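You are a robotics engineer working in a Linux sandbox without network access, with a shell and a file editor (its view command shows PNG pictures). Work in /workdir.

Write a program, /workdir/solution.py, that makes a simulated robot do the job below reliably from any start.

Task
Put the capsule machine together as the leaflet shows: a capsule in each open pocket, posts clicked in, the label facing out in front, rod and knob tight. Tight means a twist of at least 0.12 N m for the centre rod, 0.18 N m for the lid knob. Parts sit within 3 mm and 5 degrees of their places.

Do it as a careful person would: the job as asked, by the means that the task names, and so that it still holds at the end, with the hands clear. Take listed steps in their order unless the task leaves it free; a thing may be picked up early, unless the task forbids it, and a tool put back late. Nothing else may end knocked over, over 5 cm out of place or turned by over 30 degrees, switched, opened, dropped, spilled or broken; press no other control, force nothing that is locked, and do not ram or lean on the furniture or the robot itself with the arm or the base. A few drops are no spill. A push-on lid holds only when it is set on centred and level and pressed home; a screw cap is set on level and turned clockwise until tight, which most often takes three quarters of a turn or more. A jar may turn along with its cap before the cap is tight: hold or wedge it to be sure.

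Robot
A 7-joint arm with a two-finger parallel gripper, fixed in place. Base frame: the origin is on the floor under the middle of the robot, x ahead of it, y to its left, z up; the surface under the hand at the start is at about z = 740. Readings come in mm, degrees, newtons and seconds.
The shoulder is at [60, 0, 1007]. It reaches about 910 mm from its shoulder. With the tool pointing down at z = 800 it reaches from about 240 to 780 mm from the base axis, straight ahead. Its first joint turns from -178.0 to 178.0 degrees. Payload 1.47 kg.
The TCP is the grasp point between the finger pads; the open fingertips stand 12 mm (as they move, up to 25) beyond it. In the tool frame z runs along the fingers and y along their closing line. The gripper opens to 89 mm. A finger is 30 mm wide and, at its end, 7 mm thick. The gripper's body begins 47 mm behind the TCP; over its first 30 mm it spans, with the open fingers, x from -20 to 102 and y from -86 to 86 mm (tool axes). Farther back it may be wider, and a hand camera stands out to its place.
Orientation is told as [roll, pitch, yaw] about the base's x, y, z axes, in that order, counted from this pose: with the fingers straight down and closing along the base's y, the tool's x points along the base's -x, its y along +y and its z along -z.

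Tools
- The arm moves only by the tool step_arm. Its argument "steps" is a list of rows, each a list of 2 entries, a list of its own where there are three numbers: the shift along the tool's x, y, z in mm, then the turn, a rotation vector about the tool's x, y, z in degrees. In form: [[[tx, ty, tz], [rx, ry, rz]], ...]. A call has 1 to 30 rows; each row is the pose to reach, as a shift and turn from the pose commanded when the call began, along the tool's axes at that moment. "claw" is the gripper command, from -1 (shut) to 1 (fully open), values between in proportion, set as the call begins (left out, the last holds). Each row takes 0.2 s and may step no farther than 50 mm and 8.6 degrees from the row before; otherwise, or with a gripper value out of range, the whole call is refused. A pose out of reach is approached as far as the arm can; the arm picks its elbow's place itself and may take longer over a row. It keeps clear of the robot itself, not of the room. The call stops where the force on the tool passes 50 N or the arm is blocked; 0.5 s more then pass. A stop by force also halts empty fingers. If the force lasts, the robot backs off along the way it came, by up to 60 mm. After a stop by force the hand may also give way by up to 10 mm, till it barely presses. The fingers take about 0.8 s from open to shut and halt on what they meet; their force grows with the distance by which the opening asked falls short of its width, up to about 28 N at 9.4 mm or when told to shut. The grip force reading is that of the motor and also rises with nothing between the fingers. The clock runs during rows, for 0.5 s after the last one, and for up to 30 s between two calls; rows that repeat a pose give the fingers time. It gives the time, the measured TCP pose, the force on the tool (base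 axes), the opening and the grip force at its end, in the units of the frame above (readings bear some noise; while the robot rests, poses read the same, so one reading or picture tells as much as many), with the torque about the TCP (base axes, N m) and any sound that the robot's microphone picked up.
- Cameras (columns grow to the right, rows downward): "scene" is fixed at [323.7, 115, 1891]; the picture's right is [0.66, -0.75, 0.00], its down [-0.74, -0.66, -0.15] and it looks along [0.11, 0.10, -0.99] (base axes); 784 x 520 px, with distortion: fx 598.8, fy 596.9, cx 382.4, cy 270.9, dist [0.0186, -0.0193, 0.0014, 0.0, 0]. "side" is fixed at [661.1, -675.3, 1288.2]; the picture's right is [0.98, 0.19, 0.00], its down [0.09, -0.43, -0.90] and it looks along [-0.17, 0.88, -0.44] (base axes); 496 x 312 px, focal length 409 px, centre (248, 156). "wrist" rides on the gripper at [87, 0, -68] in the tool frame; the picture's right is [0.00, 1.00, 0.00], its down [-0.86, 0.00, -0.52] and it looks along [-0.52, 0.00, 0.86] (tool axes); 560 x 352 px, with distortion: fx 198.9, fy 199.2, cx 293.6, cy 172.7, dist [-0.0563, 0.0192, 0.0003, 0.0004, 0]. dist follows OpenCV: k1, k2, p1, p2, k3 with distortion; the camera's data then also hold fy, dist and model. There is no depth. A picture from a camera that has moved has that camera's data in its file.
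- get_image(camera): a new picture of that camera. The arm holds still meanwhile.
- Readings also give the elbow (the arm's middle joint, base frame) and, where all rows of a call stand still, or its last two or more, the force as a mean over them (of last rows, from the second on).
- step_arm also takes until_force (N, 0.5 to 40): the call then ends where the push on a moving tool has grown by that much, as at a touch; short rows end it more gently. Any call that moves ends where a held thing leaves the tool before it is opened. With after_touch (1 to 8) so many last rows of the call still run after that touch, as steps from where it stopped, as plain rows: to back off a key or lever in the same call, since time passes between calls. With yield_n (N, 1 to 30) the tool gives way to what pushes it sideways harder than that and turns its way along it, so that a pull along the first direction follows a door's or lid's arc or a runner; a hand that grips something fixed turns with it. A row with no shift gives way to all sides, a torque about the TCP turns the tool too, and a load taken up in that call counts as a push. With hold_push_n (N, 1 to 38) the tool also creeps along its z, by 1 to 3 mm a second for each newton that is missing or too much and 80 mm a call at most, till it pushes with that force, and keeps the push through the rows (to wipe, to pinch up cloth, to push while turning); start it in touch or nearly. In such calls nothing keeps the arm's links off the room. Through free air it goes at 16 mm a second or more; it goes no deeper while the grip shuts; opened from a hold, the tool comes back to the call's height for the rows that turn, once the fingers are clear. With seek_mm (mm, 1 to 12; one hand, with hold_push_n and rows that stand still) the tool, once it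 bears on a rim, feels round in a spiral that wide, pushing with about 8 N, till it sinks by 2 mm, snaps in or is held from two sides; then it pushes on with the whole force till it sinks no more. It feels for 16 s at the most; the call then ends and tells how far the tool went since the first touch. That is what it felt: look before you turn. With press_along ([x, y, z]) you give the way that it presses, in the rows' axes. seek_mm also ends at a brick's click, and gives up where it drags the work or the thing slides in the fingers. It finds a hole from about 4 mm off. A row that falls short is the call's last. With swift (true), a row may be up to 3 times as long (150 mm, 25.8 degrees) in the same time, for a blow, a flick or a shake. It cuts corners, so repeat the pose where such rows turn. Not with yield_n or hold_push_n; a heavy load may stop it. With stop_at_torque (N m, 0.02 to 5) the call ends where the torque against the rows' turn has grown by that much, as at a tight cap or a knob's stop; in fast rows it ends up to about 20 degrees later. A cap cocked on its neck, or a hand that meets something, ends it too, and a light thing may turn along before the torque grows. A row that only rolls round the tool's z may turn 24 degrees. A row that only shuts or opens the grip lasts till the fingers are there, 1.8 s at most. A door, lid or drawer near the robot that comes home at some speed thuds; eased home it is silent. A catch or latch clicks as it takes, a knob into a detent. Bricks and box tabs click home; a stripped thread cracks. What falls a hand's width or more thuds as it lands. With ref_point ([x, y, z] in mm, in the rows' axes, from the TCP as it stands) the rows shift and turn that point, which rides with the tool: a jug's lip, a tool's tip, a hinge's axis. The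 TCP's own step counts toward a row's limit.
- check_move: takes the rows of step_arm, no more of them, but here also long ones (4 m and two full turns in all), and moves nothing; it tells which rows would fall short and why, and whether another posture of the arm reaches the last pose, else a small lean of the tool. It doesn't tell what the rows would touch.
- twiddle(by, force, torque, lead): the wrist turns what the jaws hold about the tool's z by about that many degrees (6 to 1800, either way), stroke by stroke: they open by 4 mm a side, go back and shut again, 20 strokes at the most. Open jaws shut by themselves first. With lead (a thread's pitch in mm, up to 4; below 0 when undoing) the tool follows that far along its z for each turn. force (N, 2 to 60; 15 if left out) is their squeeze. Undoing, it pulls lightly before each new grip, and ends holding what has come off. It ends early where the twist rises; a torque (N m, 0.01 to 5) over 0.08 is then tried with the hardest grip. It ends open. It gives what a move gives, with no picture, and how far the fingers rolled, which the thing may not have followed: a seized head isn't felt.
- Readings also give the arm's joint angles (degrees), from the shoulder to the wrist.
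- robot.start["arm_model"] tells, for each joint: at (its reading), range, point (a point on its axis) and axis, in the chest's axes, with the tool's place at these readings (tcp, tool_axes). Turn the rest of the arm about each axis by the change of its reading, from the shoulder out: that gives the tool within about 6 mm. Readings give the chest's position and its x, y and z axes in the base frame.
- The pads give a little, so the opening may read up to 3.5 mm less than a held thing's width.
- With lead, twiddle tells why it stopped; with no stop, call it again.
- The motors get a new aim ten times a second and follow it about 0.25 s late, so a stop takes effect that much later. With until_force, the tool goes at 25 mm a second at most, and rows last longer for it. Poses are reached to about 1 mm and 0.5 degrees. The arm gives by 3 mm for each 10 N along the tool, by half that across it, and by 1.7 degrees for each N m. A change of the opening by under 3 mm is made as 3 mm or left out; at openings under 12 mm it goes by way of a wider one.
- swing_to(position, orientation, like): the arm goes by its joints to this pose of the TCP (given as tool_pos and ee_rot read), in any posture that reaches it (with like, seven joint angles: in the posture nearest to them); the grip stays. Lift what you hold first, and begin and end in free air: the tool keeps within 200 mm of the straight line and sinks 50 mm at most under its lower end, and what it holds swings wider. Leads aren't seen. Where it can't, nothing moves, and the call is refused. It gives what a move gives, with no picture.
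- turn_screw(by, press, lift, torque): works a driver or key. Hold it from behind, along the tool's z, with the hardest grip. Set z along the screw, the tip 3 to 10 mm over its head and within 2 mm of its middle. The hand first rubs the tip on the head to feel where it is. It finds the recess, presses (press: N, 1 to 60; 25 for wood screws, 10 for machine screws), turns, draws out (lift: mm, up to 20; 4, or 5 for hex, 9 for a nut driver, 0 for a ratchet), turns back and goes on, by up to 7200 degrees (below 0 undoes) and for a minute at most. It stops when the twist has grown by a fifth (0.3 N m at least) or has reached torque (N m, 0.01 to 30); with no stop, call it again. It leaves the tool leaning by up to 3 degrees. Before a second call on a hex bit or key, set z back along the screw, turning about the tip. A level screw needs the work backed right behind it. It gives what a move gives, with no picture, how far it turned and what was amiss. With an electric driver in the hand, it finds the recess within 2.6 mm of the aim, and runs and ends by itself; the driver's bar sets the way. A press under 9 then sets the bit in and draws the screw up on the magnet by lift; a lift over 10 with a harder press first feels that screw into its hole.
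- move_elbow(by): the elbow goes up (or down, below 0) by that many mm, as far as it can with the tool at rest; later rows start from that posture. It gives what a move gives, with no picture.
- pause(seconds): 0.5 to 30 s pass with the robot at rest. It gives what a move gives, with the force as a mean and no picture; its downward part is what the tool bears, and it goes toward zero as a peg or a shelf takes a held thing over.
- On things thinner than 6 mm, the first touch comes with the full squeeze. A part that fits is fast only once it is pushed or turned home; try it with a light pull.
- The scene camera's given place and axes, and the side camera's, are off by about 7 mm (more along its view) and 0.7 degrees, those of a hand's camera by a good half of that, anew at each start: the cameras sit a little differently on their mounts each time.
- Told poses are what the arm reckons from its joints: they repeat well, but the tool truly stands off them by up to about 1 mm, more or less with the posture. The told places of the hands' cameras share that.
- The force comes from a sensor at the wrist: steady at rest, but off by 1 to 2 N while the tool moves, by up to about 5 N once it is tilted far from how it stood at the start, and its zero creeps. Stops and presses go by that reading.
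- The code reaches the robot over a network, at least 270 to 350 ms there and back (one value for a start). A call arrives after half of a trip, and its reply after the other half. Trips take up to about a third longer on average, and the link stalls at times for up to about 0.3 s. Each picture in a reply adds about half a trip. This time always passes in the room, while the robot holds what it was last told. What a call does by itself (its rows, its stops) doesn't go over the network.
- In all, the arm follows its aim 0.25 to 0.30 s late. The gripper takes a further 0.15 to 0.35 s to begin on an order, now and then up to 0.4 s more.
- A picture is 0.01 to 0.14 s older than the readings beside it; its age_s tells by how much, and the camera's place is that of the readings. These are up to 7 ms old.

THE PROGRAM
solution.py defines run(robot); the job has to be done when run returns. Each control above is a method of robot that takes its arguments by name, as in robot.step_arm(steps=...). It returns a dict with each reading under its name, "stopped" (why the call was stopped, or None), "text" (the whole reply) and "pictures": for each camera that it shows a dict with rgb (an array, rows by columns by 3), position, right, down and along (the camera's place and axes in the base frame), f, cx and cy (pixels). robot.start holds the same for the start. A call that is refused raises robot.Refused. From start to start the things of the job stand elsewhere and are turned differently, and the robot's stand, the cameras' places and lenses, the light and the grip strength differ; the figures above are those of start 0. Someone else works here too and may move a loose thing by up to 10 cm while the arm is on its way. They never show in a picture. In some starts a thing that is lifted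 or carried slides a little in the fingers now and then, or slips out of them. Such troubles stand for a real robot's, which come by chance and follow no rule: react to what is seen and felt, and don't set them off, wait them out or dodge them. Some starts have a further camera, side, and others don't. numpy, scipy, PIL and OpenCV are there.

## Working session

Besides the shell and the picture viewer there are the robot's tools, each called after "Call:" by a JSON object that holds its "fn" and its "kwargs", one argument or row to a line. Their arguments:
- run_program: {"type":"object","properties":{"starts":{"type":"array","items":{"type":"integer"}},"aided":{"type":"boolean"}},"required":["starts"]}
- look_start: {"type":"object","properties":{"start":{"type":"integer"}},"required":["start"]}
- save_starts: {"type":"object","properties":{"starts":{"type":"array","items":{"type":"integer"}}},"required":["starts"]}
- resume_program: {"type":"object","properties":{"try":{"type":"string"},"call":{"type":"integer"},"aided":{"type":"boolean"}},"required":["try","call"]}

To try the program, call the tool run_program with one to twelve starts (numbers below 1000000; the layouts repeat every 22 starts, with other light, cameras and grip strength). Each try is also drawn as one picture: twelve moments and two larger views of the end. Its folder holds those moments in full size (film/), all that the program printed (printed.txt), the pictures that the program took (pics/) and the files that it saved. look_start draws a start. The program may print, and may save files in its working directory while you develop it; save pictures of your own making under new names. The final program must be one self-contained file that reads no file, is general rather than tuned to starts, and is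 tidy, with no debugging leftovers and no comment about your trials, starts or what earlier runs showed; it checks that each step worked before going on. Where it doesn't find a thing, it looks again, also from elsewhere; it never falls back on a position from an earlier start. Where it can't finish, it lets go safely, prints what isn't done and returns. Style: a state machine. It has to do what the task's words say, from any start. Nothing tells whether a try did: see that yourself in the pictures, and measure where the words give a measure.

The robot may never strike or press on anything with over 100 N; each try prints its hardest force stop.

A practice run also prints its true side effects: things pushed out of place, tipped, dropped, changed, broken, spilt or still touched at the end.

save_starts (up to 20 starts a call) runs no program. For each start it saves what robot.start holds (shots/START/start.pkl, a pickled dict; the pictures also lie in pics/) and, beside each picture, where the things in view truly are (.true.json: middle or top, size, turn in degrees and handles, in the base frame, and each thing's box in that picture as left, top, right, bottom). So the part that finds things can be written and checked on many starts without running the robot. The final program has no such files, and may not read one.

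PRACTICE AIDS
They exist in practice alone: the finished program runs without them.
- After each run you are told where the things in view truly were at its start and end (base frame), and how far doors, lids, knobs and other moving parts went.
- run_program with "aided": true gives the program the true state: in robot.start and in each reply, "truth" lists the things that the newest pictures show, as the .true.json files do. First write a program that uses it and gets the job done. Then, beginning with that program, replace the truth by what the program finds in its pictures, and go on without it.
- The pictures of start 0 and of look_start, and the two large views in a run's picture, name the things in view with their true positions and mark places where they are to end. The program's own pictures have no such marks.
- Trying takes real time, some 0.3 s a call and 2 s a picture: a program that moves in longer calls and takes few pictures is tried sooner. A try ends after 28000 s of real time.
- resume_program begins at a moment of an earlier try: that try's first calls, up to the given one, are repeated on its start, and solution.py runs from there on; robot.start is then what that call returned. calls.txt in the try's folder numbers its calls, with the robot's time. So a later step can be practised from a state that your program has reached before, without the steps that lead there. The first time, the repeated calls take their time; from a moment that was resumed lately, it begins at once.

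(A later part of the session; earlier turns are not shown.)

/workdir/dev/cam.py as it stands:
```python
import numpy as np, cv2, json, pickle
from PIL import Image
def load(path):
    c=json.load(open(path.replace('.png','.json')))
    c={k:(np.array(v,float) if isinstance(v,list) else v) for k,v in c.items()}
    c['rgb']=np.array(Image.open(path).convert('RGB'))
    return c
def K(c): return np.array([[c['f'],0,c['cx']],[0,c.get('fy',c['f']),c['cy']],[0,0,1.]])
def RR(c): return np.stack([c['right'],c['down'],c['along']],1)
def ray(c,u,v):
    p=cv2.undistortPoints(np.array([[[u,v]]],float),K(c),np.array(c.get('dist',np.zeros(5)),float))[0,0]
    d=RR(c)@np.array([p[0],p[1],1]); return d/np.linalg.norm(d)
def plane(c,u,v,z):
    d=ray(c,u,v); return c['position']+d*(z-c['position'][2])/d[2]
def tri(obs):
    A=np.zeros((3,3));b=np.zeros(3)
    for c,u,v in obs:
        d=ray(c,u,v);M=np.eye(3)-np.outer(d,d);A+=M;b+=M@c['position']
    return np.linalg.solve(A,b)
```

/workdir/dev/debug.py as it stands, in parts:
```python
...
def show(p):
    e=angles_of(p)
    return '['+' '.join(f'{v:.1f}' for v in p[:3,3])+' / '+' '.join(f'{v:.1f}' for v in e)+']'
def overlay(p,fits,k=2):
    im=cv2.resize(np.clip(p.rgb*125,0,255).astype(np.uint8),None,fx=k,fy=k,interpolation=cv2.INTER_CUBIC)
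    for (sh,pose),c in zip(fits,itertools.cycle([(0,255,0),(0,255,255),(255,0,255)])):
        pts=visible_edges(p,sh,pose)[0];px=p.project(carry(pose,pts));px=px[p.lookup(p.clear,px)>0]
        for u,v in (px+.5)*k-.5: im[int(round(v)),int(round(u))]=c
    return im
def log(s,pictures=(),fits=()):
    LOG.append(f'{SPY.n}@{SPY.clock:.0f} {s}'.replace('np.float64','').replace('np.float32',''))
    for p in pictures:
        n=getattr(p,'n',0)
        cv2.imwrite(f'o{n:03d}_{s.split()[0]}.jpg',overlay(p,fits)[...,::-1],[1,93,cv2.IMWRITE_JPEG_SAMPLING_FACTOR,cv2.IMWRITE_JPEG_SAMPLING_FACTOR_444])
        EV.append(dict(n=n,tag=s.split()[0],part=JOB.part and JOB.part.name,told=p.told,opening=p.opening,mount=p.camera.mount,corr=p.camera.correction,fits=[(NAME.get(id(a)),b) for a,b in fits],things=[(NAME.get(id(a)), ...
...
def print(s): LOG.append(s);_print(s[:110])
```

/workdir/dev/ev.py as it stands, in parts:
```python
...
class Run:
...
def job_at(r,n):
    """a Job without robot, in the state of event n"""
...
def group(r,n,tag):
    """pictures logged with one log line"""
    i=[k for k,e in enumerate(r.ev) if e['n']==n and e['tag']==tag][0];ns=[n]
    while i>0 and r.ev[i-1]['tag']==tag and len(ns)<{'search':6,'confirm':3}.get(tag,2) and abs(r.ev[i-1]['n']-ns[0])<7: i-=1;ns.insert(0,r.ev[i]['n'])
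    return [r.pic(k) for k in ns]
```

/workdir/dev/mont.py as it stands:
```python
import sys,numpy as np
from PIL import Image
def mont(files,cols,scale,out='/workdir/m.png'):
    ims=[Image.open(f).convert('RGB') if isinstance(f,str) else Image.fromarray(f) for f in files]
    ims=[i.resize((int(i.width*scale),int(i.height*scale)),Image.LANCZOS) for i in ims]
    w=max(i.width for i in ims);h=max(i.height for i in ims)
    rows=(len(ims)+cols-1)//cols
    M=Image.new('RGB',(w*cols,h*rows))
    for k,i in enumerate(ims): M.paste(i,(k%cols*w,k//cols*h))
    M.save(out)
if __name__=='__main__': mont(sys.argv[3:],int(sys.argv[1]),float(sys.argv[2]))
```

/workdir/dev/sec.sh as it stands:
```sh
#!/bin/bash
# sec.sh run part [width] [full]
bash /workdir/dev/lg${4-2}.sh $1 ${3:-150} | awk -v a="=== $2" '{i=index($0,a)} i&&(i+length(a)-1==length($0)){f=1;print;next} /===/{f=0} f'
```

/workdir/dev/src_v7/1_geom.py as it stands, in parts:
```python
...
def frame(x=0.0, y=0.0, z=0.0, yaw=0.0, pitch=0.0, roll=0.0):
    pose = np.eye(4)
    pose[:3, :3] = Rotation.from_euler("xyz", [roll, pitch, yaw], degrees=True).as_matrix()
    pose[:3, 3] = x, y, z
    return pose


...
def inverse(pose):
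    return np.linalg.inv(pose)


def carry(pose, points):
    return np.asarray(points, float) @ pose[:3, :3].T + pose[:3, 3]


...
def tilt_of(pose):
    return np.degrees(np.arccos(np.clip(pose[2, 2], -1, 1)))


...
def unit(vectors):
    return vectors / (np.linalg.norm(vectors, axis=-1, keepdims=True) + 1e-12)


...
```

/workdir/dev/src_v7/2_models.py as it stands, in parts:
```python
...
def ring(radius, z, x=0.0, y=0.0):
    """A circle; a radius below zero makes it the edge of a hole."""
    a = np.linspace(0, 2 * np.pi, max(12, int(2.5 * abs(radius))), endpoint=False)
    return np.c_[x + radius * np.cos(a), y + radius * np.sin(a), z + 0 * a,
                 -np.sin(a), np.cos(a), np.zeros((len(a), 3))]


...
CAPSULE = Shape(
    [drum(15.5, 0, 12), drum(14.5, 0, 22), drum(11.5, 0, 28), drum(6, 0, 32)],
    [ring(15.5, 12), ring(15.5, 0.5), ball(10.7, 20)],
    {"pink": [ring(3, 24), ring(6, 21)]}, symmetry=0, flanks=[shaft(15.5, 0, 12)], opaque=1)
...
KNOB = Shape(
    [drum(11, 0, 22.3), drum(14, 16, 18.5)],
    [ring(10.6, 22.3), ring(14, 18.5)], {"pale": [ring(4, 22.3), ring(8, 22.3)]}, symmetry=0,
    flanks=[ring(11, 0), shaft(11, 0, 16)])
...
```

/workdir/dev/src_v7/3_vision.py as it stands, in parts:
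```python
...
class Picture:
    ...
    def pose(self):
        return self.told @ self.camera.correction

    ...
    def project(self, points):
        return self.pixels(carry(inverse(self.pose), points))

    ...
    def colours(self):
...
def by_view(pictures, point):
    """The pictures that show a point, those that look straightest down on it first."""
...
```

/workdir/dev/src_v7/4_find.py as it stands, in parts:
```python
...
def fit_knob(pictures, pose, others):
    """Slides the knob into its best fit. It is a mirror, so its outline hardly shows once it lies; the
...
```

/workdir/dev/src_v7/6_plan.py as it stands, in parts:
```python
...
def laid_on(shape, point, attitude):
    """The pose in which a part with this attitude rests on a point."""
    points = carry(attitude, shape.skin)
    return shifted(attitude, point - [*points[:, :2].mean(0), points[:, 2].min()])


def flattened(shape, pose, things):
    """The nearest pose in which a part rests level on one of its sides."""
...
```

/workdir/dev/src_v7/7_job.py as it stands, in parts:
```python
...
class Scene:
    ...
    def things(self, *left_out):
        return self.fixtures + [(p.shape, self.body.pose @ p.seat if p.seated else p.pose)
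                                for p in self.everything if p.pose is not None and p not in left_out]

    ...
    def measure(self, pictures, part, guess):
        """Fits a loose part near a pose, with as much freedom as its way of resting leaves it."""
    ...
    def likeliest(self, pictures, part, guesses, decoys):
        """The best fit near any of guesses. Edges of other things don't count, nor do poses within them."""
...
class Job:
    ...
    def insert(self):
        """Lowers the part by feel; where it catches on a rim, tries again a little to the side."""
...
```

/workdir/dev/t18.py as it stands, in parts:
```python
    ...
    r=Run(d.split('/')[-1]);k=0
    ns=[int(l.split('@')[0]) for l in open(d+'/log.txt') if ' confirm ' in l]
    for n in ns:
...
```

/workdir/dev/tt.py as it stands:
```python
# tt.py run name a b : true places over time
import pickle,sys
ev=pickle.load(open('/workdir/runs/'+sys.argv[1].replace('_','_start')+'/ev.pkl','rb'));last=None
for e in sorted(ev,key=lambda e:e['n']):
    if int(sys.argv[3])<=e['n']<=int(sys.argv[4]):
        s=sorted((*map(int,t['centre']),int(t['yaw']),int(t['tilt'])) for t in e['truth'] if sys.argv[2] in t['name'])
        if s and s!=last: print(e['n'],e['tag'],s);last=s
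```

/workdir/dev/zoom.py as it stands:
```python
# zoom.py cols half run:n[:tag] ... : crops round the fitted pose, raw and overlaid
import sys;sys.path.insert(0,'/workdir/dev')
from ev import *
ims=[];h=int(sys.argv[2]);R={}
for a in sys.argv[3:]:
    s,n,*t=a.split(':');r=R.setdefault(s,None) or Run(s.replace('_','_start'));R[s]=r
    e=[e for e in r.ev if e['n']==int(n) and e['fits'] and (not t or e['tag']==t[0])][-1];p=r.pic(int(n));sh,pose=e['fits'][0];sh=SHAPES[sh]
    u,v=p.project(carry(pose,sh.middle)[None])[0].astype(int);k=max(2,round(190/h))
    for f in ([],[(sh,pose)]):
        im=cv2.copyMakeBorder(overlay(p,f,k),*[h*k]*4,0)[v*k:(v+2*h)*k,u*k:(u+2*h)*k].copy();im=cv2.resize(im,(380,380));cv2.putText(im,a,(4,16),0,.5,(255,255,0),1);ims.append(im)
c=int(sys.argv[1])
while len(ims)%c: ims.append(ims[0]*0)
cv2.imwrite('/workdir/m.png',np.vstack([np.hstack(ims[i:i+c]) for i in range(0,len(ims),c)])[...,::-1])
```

View /workdir/m.png

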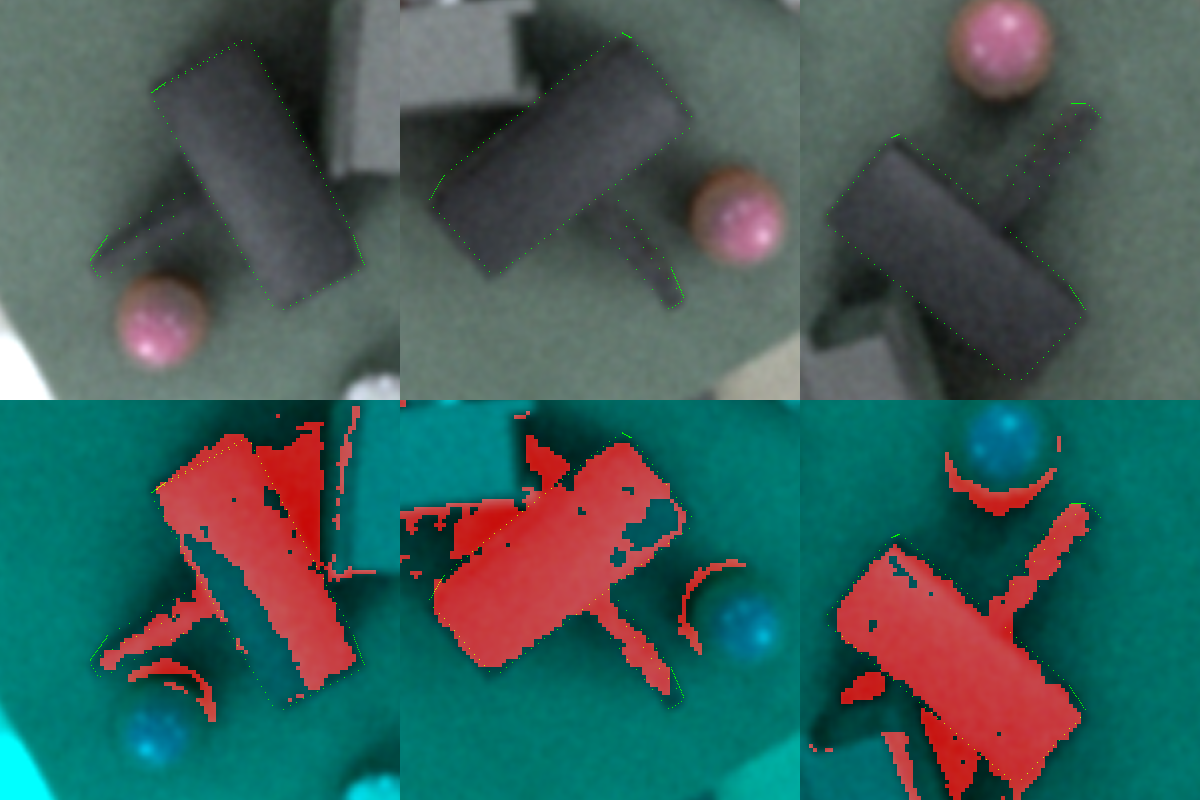

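```bash
cd /workdir; sed -n 150,201p dev/src/2_models.py | grep -v "^$" | sed -n 1,52p | cut -c1-140 | grep -v "^BRUSH" | head -52; bash dev/sec.sh 033_start135 "coin mech" 150 | grep -vE "machine q|search" | sed -n 8,40p;  bash dev/sec.sh 033_start136 "coin mech" 150 | grep -vE "machine q|search" | sed -n 8,34p
```

```text
BODY = Shape(
    [box(80, 9.5, 0, 100, y=70.5), box(9.5, 80, 0, 100, x=70.5), box(9.5, 80, 0, 100, x=-70.5),
     box(43, 9.5, 0, 100, 37, -70.5), box(13, 9.5, 0, 100, -67, -70.5),
     box(80, 9.5, 0, 50, y=-70.5), drum(8, 0, 76), box(16, 38, 0, 50, 32, -23)],
    [outline(RIM, 100, 4), *[outline(oblong(5.5, 5.5, *s), 100) for s in SOCKETS]],
    {"red": [outline(oblong(70, 70), 100, 12)]}, symmetry=4,
    flanks=[outline(oblong(80, 80), 0, 4), uprights([*oblong(80, 80), *oblong(61, 61)], 0, 100, 4)])
DRAWER = Shape(
    [box(19.2, 38.4, 0, 31), box(15.8, 3, 0, 75)],
    [outline(oblong(15.8, 3), 75, 1.5), plate(outline(oblong(19.2, 38.4), 31), 31),
     uprights(oblong(15.8, 3), 40, 75, 5)],
    {"black": [outline(oblong(14, 32), 31, 8), line((-14, 0, 75), (14, 0, 75))]}, symmetry=2,
    flanks=[uprights(oblong(19.2, 38.4), 0, 31)])
MECHANISM = Shape(
    [box(23.5, 12.4, 8, 58), box(30, 2.05, 0, 58, y=-10.35), box(28, 1.95, 0, 47.5, y=14.35),
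     box(19.7, 5.7, 25, 30, y=-22.3), box(11, 2.1, 15, 38, y=-14.5)],
    [outline(MECHANISM_TOP, 58, 2), outline(oblong(19.7, 5.7, y=-22.3), 30, 3)],
    {"pale": [outline(oblong(20, 9), 58, 5), line((-16, -23, 30), (16, -23, 30), pitch=4)]},
    flanks=[uprights(oblong(30, 2.05, y=-10.35), 0, 58, 3), outline(oblong(30, 2.05, y=-10.35), 0, 3),
            uprights([(-23.5, 12.4), (23.5, 12.4)], 48, 58), uprights([(-28, 16.3), (28, 16.3)], 0, 47),
            line((-28, 16.3, 47.5), (28, 16.3, 47.5)), outline(oblong(28, 1.95, y=14.35), 0, 3),
            outline(oblong(19.7, 5.7, y=-22.3), 25, 3), *[line((x, -8, 8), (x, 12, 8), 0, 1.5) for x in (-23.5, 23.5)]])
DECK = Shape(
    [box(60, 60, 0, 5), box(10, 10, 0, 24), box(8.5, 8.5, 0, 28),
     drum(3, 0, 18, 50, 50), drum(3, 0, 18, 50, -50)],
    [plate(outline(oblong(60, 60), 5, 3), 5), plate(ring(-17.2, 5, 36), 5), ring(4.2, 28)],
    {"pale": [outline(oblong(56, 56), 5, 14), *[ring(8, 5, *p) for p in POCKETS[1:]]]})
WHEEL = Shape(
    [drum(57, 0, 10.2), box(14.5, 14.5, 0, 30)],
    [plate(ring(57, 10.2)[::2], 10.2), *[plate(ring(-16.9, 10.2, *p), 10.2) for p in POCKETS],
     outline(oblong(14.5, 14.5), 30, 4), outline(oblong(10.5, 10.5), 30)],
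    {"blue": [ring(2, 10, *c) for c in oblong(30, 30)]}, symmetry=4)
    [*[box(7.3 + 2.32 * k, 57 - 7.4 * k, 16, 19.4, x=11.7 - 2.32 * k) for k in range(6)],
     box(3, 17.7, 16, 38, x=2), drum(6.5, 0, 19, 12, 50), drum(6.5, 0, 19, 12, -50)],
    [plate(outline(BRUSH_PLATE, 19.4), 3.5), outline(oblong(3, 17.7, x=2), 38, 2),
     uprights(oblong(3, 17.7, x=2), 21, 38, 4), shaft(6.5, 0, 15, 12, 50), shaft(6.5, 0, 15, 12, -50)],
    {"yellow": [outline([(16, -53), (16, 53), (6, 53), (-15, 19), (-15, -19), (6, -53)], 19.4, 8),
                line((2, -16, 37), (2, 16, 37), pitch=5)]})
STAND = Shape(
    [box(58.8, 27.4, 0, 8), box(25, 20, 0, 20), box(3, 16, 0, 20, x=50), box(3, 16, 0, 20, x=-50)],
    [outline(oblong(58.8, 27.4), 8, 4)], {"wood": [outline(oblong(55, 24), 8, 10)]}, symmetry=2,
    flanks=[outline(oblong(58.8, 27.4), 0, 4)])
CAPSULE = Shape(
    [drum(15.5, 0, 12), drum(14.5, 0, 22), drum(11.5, 0, 28), drum(6, 0, 32)],
    [ring(15.5, 12), ring(15.5, 0.5), ball(10.7, 20)],
    {"pink": [ring(3, 24), ring(6, 21)]}, symmetry=0, flanks=[shaft(15.5, 0, 12)], opaque=1)
ROD = Shape(
    [drum(3.5, 12.5, 160), drum(11, 58, 77.5)],
    [shaft(3.5, 82, 144), shaft(3.8, 146, 160), ring(11, 77.5), ring(3.5, 160), shaft(3.5, 13, 56),
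     shaft(11, 58, 77.5)], symmetry=0, flanks=[ring(11, 58), ring(3.5, 12.5), ring(3.5, 144)])
```

```bash
cd /workdir; bash dev/sec.sh 033_start135 "coin mechanism" 150 | grep -vE "machine q|search" | sed -n 8,36p;  bash dev/sec.sh 033_start136 "coin mechanism" 150 | grep -vE "machine q|search" | sed -n 8,30p
```

```text
41@91   ! step_arm heard: thud
coin mechanism: it slipped out of the fingers
58@121 placed q .48 [.1 1.1 0 / 0 0 -.5]
64@150 placed q .36 [-.1 -.9 0 / 0 0 -.3]
64@150 confirm .72 [466.1 149.2 756.3 / -90 0 48.1]
64@150 slide 7 of 7 opening 0 to [512.9 97.2 756.3 / -90 0 48.1]
69@170 slid [1.2 .2] F [-1.3, 1.4, 4.3]
coin mechanism: it was slid into the open
84@198 placed q .44 [.2 -1.9 0 / 0 0 -.9]
84@198 confirm .75 [513.3 99.3 756.3 / -90 0 47.2]
84@198 plan grip [0 -17.3 33 / -180 -75 -90] pinch [. 8.] [614.4 50.4 756.3 / -90 0 -37.7]
91@242 close q .71 change [-.3 0 .5 / 0 0 0] at [512.7 99.4 756.3 / -90 0 47.1]
91@242 plan grip [0 -17.3 33 / -180 -75 -90] pinch [. 8.] [614.4 50.4 756.3 / -90 0 -37.7]
97@274 grip w 59.7 F [.7, .4, -.2] miss [.5 .1 .2]
98@276 lifted F [-.1, .1, -2.7]
100@281   ! step_arm heard: thud | the held thing left the tool
coin mechanism: it slipped out of the fingers
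116@311 confirm .65 [606.9 50.6 756.3 / -90 0 -27.8]
116@311 plan grip [0 -17.3 37 / 0 75 -90] pinch [. 8.] [733.5 -150.3 740 / 0 0 -45]
120@347 close q .39 change [.3 0 -9.4 / 0 -.3 0] at [602.8 42.1 756.3 / -90 0 -27.6]
coin mechanism: it is not where it was seen
133@372 confirm .80 [607 50.9 756.3 / -90 0 -27.8]
133@372 plan grip [0 -17.3 37 / 0 75 -90] pinch [. 8.] [733.5 -150.3 740 / 0 0 -45]
137@389 close q .45 change [.7 0 -17 / 0 -1.1 0] at [599.7 35.5 756.3 / -90 0 -26.7]
137@389 plan grip [0 -17.3 37 / 0 75 -90] pinch [. 8.] [733.5 -150.3 740 / 0 0 -45]
141@400 grip w 60 F [.1, .1, -.2] miss [-.2  .3  .4]
142@402 lifted F [0, .1, -2.5]
146@414 inhand q .29 [.6 .1 -.1 / 0 .3 0] slid q .24 [0 0 5.9 / 0 0 0] w 60.0
148@421 sunk [0 -.4 -11.1 / .1 -.1 0] F [0, .1, -2]
42@90   ! step_arm heard: thud
coin mechanism: it slipped out of the fingers
65@148 confirm .75 [494.5 -275.6 763.5 / -90.2 12.5 -173.2]
65@148 plan grip [0 -23.1 38.5 / 0 75 -90] pinch [ . 14.] [364.6 -623.8 740 / 0 0 -90]
69@160 close q .46 change [-.2 .1 -6.4 / -.4 .3 .4] at [494 -269.3 763.5 / -90.6 12.9 -173.4]
coin mechanism: it is not where it was seen
81@183 confirm .76 [494.5 -275.9 761.9 / -87.2 10.4 -172.9]
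81@183 plan grip [0 -21.7 41.8 / 0 60 -90] pinch [ . 14.] [361.1 -625.3 740 / 0 0 135]
85@198 close q .47 change [-1.1 -2.6 -6.6 / -3.5 .8 3] at [494.4 -269.1 764.4 / -90.8 13.5 -173.6]
85@198 plan grip [0 -23.1 38.5 / 0 75 -90] pinch [ . 14.] [364.6 -623.8 740 / 0 0 -90]
89@208 grip w 59.9 F [.3, -.2, 0] miss [-.1 -.6 -.4]
90@210 lifted F [-.1, .3, -2.5]
94@220 inhand q .32 [-.7 .2 .1 / 0 -.3 0] slid q .44 [-.8 -.1 6.3 / 0 -.1 0] w 59.9
96@228 sunk [.1 .2 -5.4 / .1 -.2 0] F [.2, .5, .5]
coin mechanism: it meets nothing where its seat should be
98@229 inhand q .35 [-.8 .1 .1 / 0 -.2 0] slid q .71 [-1.4 .2 5.1 / 0 -1.3 0] w 59.9
100@236 sunk [-.3 0 -.6 / -.2 -.1 .1] F [-.1, .4, .8]
coin mechanism: it was put down for a new grip
118@267 confirm .88 [366 -623.7 740 / 0 0 -90]
118@267 plan grip [0 2 65.8 / 0 0 0] pinch [ . 16.] 
120@279 close q .93 change [-.2 -.4 0 / 0 0 .1] at [365.6 -623.4 740 / 0 0 -89.9]
124@288 grip w 28.4 F [.2, -.1, -.3] miss [-.   .2 -.4]
125@289 lifted F [0, -.1, -2.6]
```

```bash
cd /workdir; bash dev/sec.sh 033_start137 "capsule wheel" 150 | grep -vE "machine q|search" | sed -n 5,22p; python3 dev/tt.py 033_137 wheel 0 2000 | head -5; bash dev/sec.sh 033_start134 "lid knob" 150 | grep -vE "machine q|search" | sed -n 6,26p; for c in 1 2 3; do bash dev/sec.sh 033_start136 "capsule $c" 150 | grep -vE "machine q" | sed -n 1,16p; done; python3 dev/tt.py 033_136 capsule 200 800 | cut -c1-200| head -20
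```

```text
561@1576 grip w 28.7 F [-1.1, 0, -.8] miss [-.  -.2 -. ]
562@1577 lifted F [-1.2, -.2, -2]
564@1581 DROP up 189 side 81
capsule wheel: it slipped out of the fingers
582@1614 placed q .23 [-.9 -1 0 / 0 0 -.2]
591@1646 confirm .91 [285.9 -135.7 768.8 / -179.6 -.5 -147.2]
591@1646 slide 7 of 7 opening 0 to [293.1 -66.1 768.8 / -179.6 -.5 -147.2]
596@1668 slid [1.3 .4] F [-1.1, -2, 5.5]
capsule wheel: it was slid into the open
611@1698 confirm .96 [293.3 -67.2 769.2 / 179.3 -.1 32.8]
611@1698 slide 7 of 7 opening 0 to [300.5 2.4 769.2 / 179.3 -.1 32.8]
616@1718 slid [3.5 .4] F [-2.2, -1.5, 4.9]
capsule wheel: it was slid into the open
632@1749 confirm .93 [297 -3.5 768.7 / -179.7 0 -149.9]
632@1749 slide 7 of 7 opening 0 to [304.7 66 768.7 / -179.7 0 -149.9]
638@1776 slid [20.5  .2] F [-2.7, -5.1, 7.6]
capsule wheel: it was slid into the open
665@1842 confirm .97 [331 -67.3 770 / 180 0 29.4]
16 close [(318, -154, 755, 6, 0)]
571 search [(285, -136, 755, 123, 180)]
600 search [(293, -67, 755, 123, 180)]
621 search [(297, -4, 755, 120, 180)]
643 search [(330, -67, 755, 119, 180)]
1459@3214 grip w 26.7 F [.8, -.6, -.5] miss [-.  -.2 -.3]
1460@3216 lifted F [1, -.4, -1.2]
1462@3220 DROP up 275 side 65
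1463@3222   ! step_arm heard: thud
lid knob: it slipped out of the fingers
1485@3267 confirm .70 [627.6 98.1 751 / 0 80 -115]
1485@3267 plan grip [-13.6 0 32.8 / 0 -15 0] pinch [-9. 19.] 
1493@3326 close q .64 change [0 .6 -.1 / -4.9 0 0] at [628.2 97.9 751 / -4.9 80 -115]
1493@3326 plan grip [-13.6 0 32.8 / 0 -15 0] pinch [-9. 19.] 
1497@3336 grip w 28.4 F [.1, -.3, -.8] miss [.1 .1 .8]
1498@3338 lifted F [-.2, -.3, -1.5]
1503@3350 inhand q .40 [-.1 .1 -.2 / 0 0 0] slid q .31 [0 -.3 -2.2 / 0 0 0] w 28.4
1505@3355 sunk [-.5 .1 15.7 / -.3 .1 .2] F [.7, -.6, -.1]
1507@3358 sunk [1 .2 15.5 / .5 -.1 -.3] F [.6, -.4, -.4]
   ...(25) 1553@3435 sunk [-1.9 1.3 15.4 / .1 0 -.2] F [.8, -.7, -.1]
lid knob: it does not go in
1555@3436 inhand q .44 [-.1 -.2 -.3 / 0 0 0] slid q .50 [0 -.1 -1.3 / 0 3.1 0] w 28.4
1557@3441 sunk [-.6 -.5 13.8 / -.6 .2 .2] F [1, -.2, -.3]
1559@3444 sunk [.6 .5 13.6 / .5 -.1 -.2] F [.8, -.4, 0]
   ...(25) 1605@3518 sunk [-2.2 1.2 13 / .1 0 .3] F [.5, -.7, -.2]
lid knob: it does not go in
258@550 === capsule 1
258@550 plan grip [-9 0 37.7 / 0 0 0] pinch [-9. 19.] 
260@566 close q .81 change [1 .1 0 / 0 0 0] at [431 -497.7 740 / 0 0 120]
264@574 FORCED transit
264@574 grip w 28.9 F [-.2, 0, .4] miss [-.7 -.5  .3]
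265@576 lifted F [-.1, -.1, .1]
267@580 DROP up 199 side 143
268@582   ! step_arm heard: thud
269@584   ! step_arm heard: thud, thud
capsule 1: it slipped out of the fingers
285@612 search .09 .28 .18 [501.4 -424.7 767.7 / -5.1 6.4 -130.2]
capsule 1: it does not show anywhere
298@656 search .08 .13 .09 [506.1 -410.1 764.9 / -88.5 15.5 176.6]
capsule 1: it does not show anywhere
311@696 search .10 .27 .08 [349.3 -392 768 / 0 0 -157.1]
capsule 1: it does not show anywhere
408@1009 === capsule 2
408@1009 plan grip [0 0 38.2 / 0 0 0] pinch [ . 15.] 
410@1029 close q .84 change [.7 .3 0 / 0 0 0] at [342.2 -397.8 740 / 0 0 120]
414@1037 grip w 29.2 F [.2, .3, .4] miss [ .  -.2 -.1]
415@1039 lifted F [.4, .6, 0]
417@1044   ! step_arm heard: thud | the held thing left the tool
capsule 2: it slipped out of the fingers
433@1071 placed q .47 [-.7 1 0 / 0 0 0]
433@1071 search .05 .14 .21 [664.9 -366.7 752.5 / -50.4 2.9 -129.7]
capsule 2: it does not show anywhere
449@1117 search .08 .13 .12 [434.2 -95.8 841.9 / 1.5 5.7 -172.1]
capsule 2: it does not show anywhere
461@1158 placed q .45 [-.2 -.8 0 / 0 0 0]
461@1158 search .10 .13 .17 [501.2 -414.9 761.3 / -141.2 -78 -130]
capsule 2: it does not show anywhere
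479@1204 search .07 .13 .09 [434.2 -198.8 772 / -180 0 -149.3]
564@1457 === capsule 3
564@1457 plan grip [-9 0 37.7 / 0 0 0] pinch [-9. 19.] 
568@1492 close q .78 change [.4 .1 0 / 0 0 0] at [499.7 -431.1 740 / 0 0 135]
572@1501 grip w 28.9 F [.4, .4, .7] miss [-.3 -.6  .4]
573@1502 lifted F [.3, .3, -.2]
575@1506   ! step_arm heard: thud | the held thing left the tool
capsule 3: it slipped out of the fingers
591@1534 search .11 .25 .27 [454.8 -432.1 755.9 / -124.3 -72.7 -4.2]
capsule 3: it does not show anywhere
603@1573 search .12 .24 .21 [456.4 -430 756.8 / -89.9 55.9 -36.3]
capsule 3: it does not show anywhere
616@1612 search .11 .25 .13 [456.4 -429.1 759.8 / -91.2 -15.8 -37.2]
capsule 3: it does not show anywhere
629@1653 search .11 .22 .22 [455.4 -431.3 758.1 / 148.7 80.3 -159]
capsule 3: it does not show anywhere
641@1694 search .12 .30 .21 [465 -414.8 797.6 / -164.9 6.3 -53.3]
201 placed [(343, -398, 756, -112, 0), (395, -100, 854, -172, 0), (431, -498, 756, -104, 0), (500, -431, 756, -152, 0)]
250 inhand [(343, -398, 756, -112, 0), (395, -101, 854, -172, 0), (431, -498, 756, -104, 0), (500, -431, 756, -152, 0)]
274 search [(21, -1153, 15, 139, 97), (343, -398, 756, -112, 0), (395, -101, 854, -172, 0), (500, -431, 756, -152, 0)]
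422 search [(21, -1153, 15, 139, 97), (395, -101, 854, -172, 0), (434, -198, 756, 53, 180), (500, -431, 756, -152, 0)]
580 search [(21, -1153, 15, 139, 97), (395, -101, 854, -172, 0), (434, -198, 756, 53, 180), (465, -418, 755, 119, 97)]
```

```bash
cd /workdir; cat > dev/crop.py <<'EOF'
# crop.py run x y z n... : raw crops round a point (row 2: pink/orange masks)
import sys;sys.path.insert(0,'/workdir/dev')
from ev import *
def crop(p,pt,f=(),k=5,h=130,mask=()):
    u,v=(p.project(np.array(pt,float)[None])[0]*k).astype(int);im=overlay(p,f,k)
    if mask: im=np.dstack([cv2.resize(p.colours[c]*230,None,fx=k,fy=k,interpolation=0) for c in mask])
    im=cv2.copyMakeBorder(im,h,h,h,h,0);u,v=np.clip(u,0,560*k),np.clip(v,0,352*k);return im[v:v+2*h,u:u+2*h]
def sheet(rows): cv2.imwrite('/workdir/m.png',np.vstack([np.hstack(r) for r in rows])[...,::-1])
EOF
python3 - <<'EOF'
import sys;sys.path.insert(0,'/workdir/dev')
from crop import *
r=Run('033_start136');rows=[]
for n,pt in ((479,(434,-198,756)),(603,(465,-418,755))):
    ps=group(r,n,'search')
    rows+=[[crop(p,pt) for p in ps],[crop(p,pt,mask=('orange','red','pink')) for p in ps]]
sheet(rows)
EOF
```

```text
(no output)
```

View /workdir/m.png

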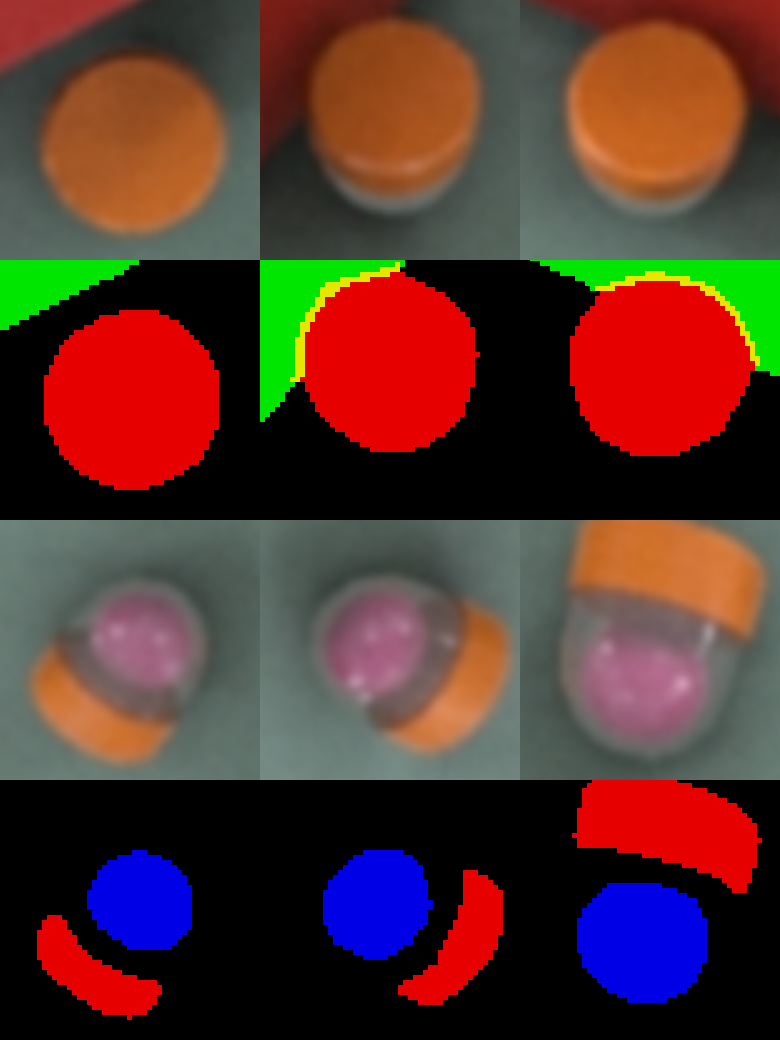

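```bash
cd /workdir; python3 - <<'EOF'
import sys;sys.path.insert(0,'/workdir/dev')
from crop import *
from scipy.optimize import minimize
r=Run('033_start136');rows=[]
ps=group(r,603,'search')+group(r,591,'search')[-3:]+group(r,616,'search')[-3:]
ps=[p for p in ps if np.linalg.norm(p.pose[:3,3]-[465,-418,755])<300 and by_view([p],np.array([465,-418,755.]))];print(len(ps))
def sil(p,pts):
    m=np.zeros((352*4,560*4),np.uint8);cv2.fillConvexPoly(m,cv2.convexHull(np.round(((p.project(pts)+.5)*4-.5)*16).astype(np.int32)),255,8,4);return cv2.resize(m,(560,352),interpolation=cv2.INTER_AREA)/255
S=unit(np.random.default_rng(0).normal(size=(600,3)))
def pose_of(v): return frame(v[0],v[1],v[2],v[3],v[4])
def cost(v):
    t=0;P=pose_of(v)
    for p in ps:
        c=sil(p,carry(P,np.vstack([ring(15.5,0),ring(15.5,v[6])])[:,:3]*[v[5]/15.5,v[5]/15.5,1]));b=sil(p,carry(P,S*[v[7],v[7],v[8]]+[0,0,v[9]]))
        if carry(inverse(P),p.pose[:3,3])[2]>12: c=c*(1-b)
        else: b=b*(1-c)
        t+=abs(c-p.colours['orange']).sum()+abs(b-p.colours['pink']).sum()
    return t
v=min(([465-16*np.cos(np.radians(y)),-418-16*np.sin(np.radians(y)),757,y,97,15.5,12,10,10,22] for y in range(0,360,20)),key=cost)
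v=np.array(v,float)
for step in (2,1,.5,.25):
  for _ in range(3):
    for i in range(10):
        v=min((v+s*step*np.eye(10)[i]*(3 if i in(3,4) else 1) for s in (0,-1,1)),key=cost)
print(v);P=pose_of(v)
j=job_at(r,603);print(j.scene.measure(ps[:3],j.part,P)[1],j.scene.likeliest(ps[:3],j.part,[P],[])[1],[(p.name,show(p.pose)) for p in j.scene.parts if p.shape is CAPSULE and p.pose is not None])
sheet([[crop(p,(465,-418,755),[(CAPSULE,P)],k=6,h=170) for p in ps[:4]]])
EOF
```

```text
9
[ 456.75 -432.11  760.75   57.    107.5    13.25    9.25   11.5     9.5    21.75]
0.7032967032967034 0.2015873015873016 [('capsule 1', '[464.7 -411.1 740.0 / 0.0 0.0 0.0]')]
```

View /workdir/m.png

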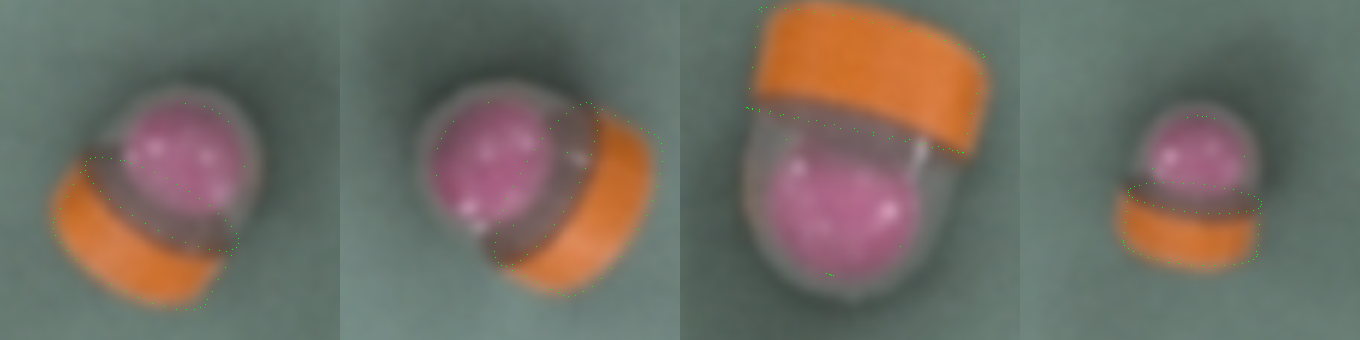

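```bash
cd /workdir; python3 dev/zoom.py 4 40 033_134:1485:confirm 033_134:1493 033_134:1491 033_134:1503; bash dev/sec.sh 033_start134 "lid knob" 150 | grep -vE "machine q|search" | sed -n '1,5p;27,44p'
```

```text
1446@3187 === lid knob
1452@3198 tip q .83 [-.2 -.2 -1.1 / 0 0 0]
1452@3198 plan grip [0 0 28.8 / 0 0 0] pinch [ . 16.] 
1455@3206 close q .80 change [.3 .1 0 / 0 0 0] at [617.1 -3.4 740 / 0 0 -179.9]
1459@3214 FORCED transit
1609@3535 inhand q .57 [-.2 -.2 -.5 / 0 0 0] slid q .60 [0 0 -.8 / 0 0 0] w 28.1
1611@3541 sunk [-.1 -.5 1.7 / 0 -.2 -.2] F [1.1, -.8, -.7]
lid knob: it was put down for a new grip
1630@3579 confirm .67 [602.6 -24 766.2 / -179.1 .3 0]
1630@3579 slide 7 of 7 opening 0 to [535.8 -45.1 766.2 / -179.1 .3 0]
1635@3623 slid [.5 .4] F [1.7, 0, 3.4]
lid knob: it was slid into the open
1651@3653 confirm .65 [539.1 -44.1 762.3 / 180 0 0]
1651@3653 slide 7 of 7 opening 0 to [605.8 -22.8 762.3 / 180 0 0]
1656@3698 slid [.4 .1] F [-2.1, -.3, 5.4]
lid knob: it was slid into the open
1674@3737 confirm .66 [604 -23.9 766.2 / -180 -.8 180]
1674@3737 slide 7 of 7 opening 0 to [534.9 -35 766.2 / -180 -.8 180]
1679@3781 slid [1.  .2] F [1.4, .6, 4.2]
lid knob: it was slid into the open
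1695@3812 confirm .65 [537.7 -35 762.3 / 180 0 180]
1695@3812 slide 7 of 7 opening 0 to [606.7 -23.4 762.3 / 180 0 180]
1700@3856 slid [.3 .1] F [-1.8, -.4, 5.2]Traceback (most recent call last):
  File "/workdir/dev/zoom.py", line 7, in <module>
    e=[e for e in r.ev if e['n']==int(n) and e['fits'] and (not t or e['tag']==t[0])][-1];p=r.pic(int(n));sh,pose=e['fits'][0];sh=SHAPES[sh]
      ~~~~~~~~~~~~~~~~~~~~~~~~~~~~~~~~~~~~~~~~~~~~~~~~~~~~~~~~~~~~~~~~~~~~~~~~~~~~~~~^^^^
IndexError: list index out of range
```

View /workdir/m.png

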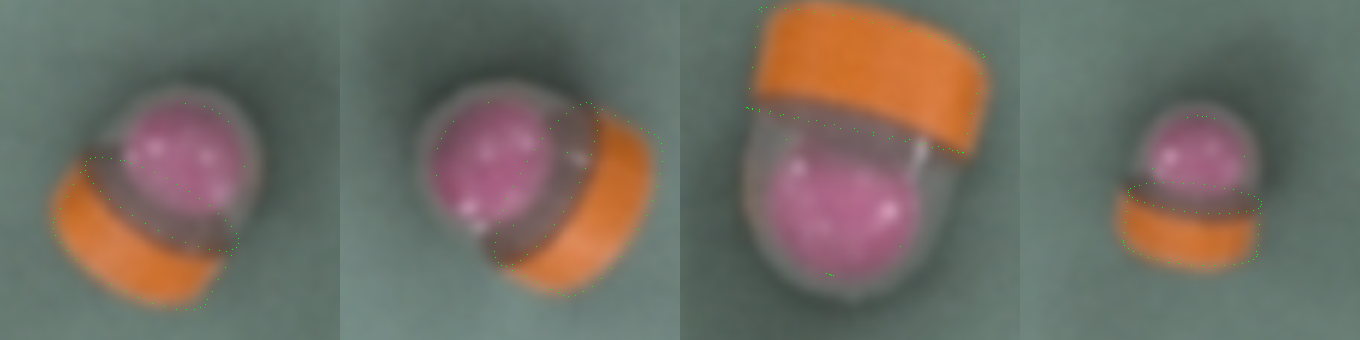

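```bash
cd /workdir; python3 - <<'EOF'
import sys;sys.path.insert(0,'/workdir/dev')
from crop import *
r=Run('033_start134');rows=[]
for n in (1485,1630):
    ps=group(r,n,'confirm');P=[e for e in r.ev if e['n']==n and e['tag']=='confirm'][0]['fits'][0][1];m=carry(P,KNOB.middle)
    rows+=[[crop(p,m,k=7) for p in ps]+[crop(ps[0],m,[(KNOB,P)],k=7)]]
    if n==1485:
        j=job_at(r,n);o=j.scene.things(j.part)
        print([(y,round(fit_knob(ps,flattened(KNOB,laid_on(KNOB,m,frame(yaw=y,pitch=90)),o),o)[1],2)) for y in range(-180,180,15)])
p=r.pic(1503);P=r.e(1503)['fits'][0][1];p2=r.pic(1493);P2=r.e(1493)['fits'][0][1]
rows.append([crop(p,carry(P,KNOB.middle),k=3),crop(p,carry(P,KNOB.middle),[(KNOB,P)],k=3),crop(p2,carry(P2,KNOB.middle),k=6),crop(p2,carry(P2,KNOB.middle),[(KNOB,P2)],k=6)])
sheet(rows)
EOF
```

```text
[(-180, np.float64(0.55)), (-165, np.float64(0.54)), (-150, np.float64(0.57)), (-135, np.float64(0.65)), (-120, np.float64(0.68)), (-105, np.float64(0.68)), (-90, np.float64(0.59)), (-75, np.float64(0.54)), (-60, np.float64(0.51)), (-45, np.float64(0.49)), (-30, np.float64(0.51)), (-15, np.float64(0.56)), (0, np.float64(0.54)), (15, np.float64(0.44)), (30, np.float64(0.46)), (45, np.float64(0.52)), (60, np.float64(0.6)), (75, np.float64(0.66)), (90, np.float64(0.61)), (105, np.float64(0.54)), (120, np.float64(0.5)), (135, np.float64(0.49)), (150, np.float64(0.52)), (165, np.float64(0.56))]
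```

View /workdir/m.png

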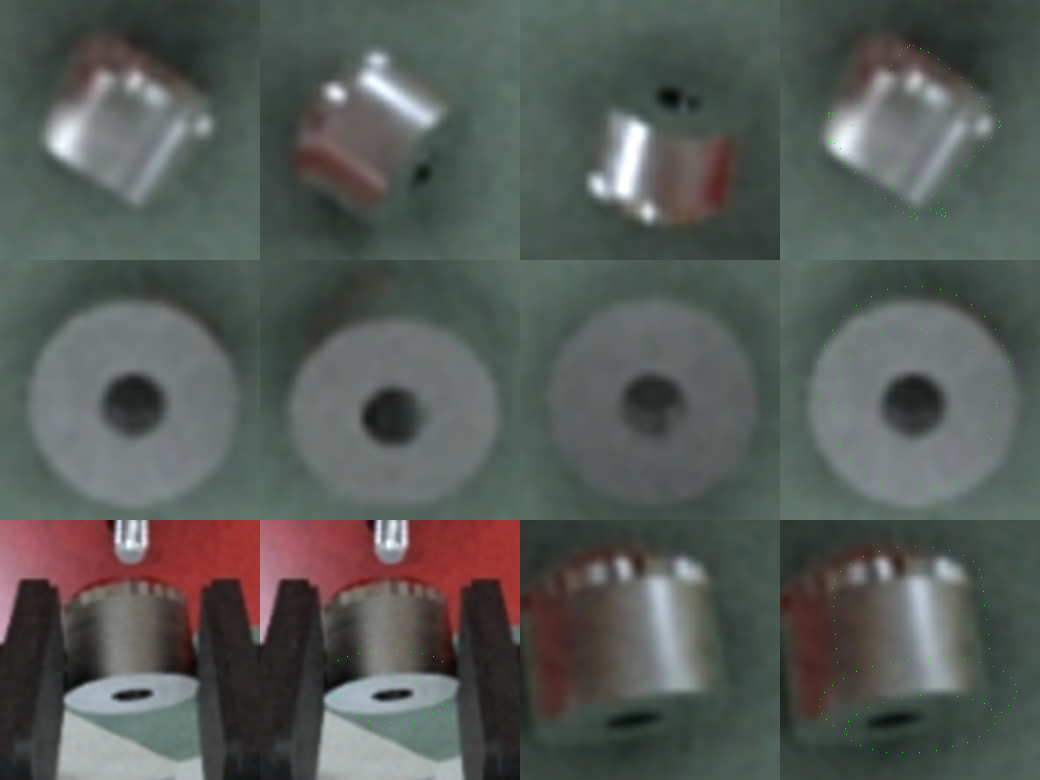

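```bash
cd /workdir; python3 - <<'EOF'
import sys;sys.path.insert(0,'/workdir/dev')
from crop import *
rows=[]
for d in sorted(glob.glob('runs/03[0-3]_*')):
    if 'lid knob: it slipped' not in open(d+'/log.txt').read(): continue
    r=Run(d[5:]);es=[e for e in r.ev if e['part']=='lid knob' and e['fits'] and e['fits'][0][0]=='KNOB']
    c=[e for e in es if e['tag']=='close' and tilt_of(e['fits'][0][1])>30][:2]
    if not c: continue
    h=[e for e in es if e['tag']=='inhand' and e['n']>c[0]['n']][:1]
    f=[e for e in es if e['tag']=='confirm' and e['n']<c[0]['n']][-3:]
    row=[]
    for e in f+c+h:
        im=crop(r.pic(e['n']),carry(e['fits'][0][1],KNOB.middle),k=3 if e['tag']=='inhand' else 5,h=110).copy();cv2.putText(im,f"{d[5:]} {e['n']}",(2,12),0,.4,(255,255,0));row.append(im)
    rows.append(row+[row[0]*0]*(6-len(row)))
print(len(rows));sheet(rows[:7])
EOF
grep -h -A8 "=== lid knob" runs/03[013]_*/log.txt | grep -o "grip w [0-9.]*" | tr '\n' ' '
```

```text
3
grip w 27.6 grip w 27.2 grip w 26.8 grip w 27.9 grip w 27.9 grip w 28.1 grip w 27.5 grip w 26.8 grip w 28.1 grip w 27.5 grip w 26.7 grip w 26.7 grip w 27.6 grip w 27.9 
```

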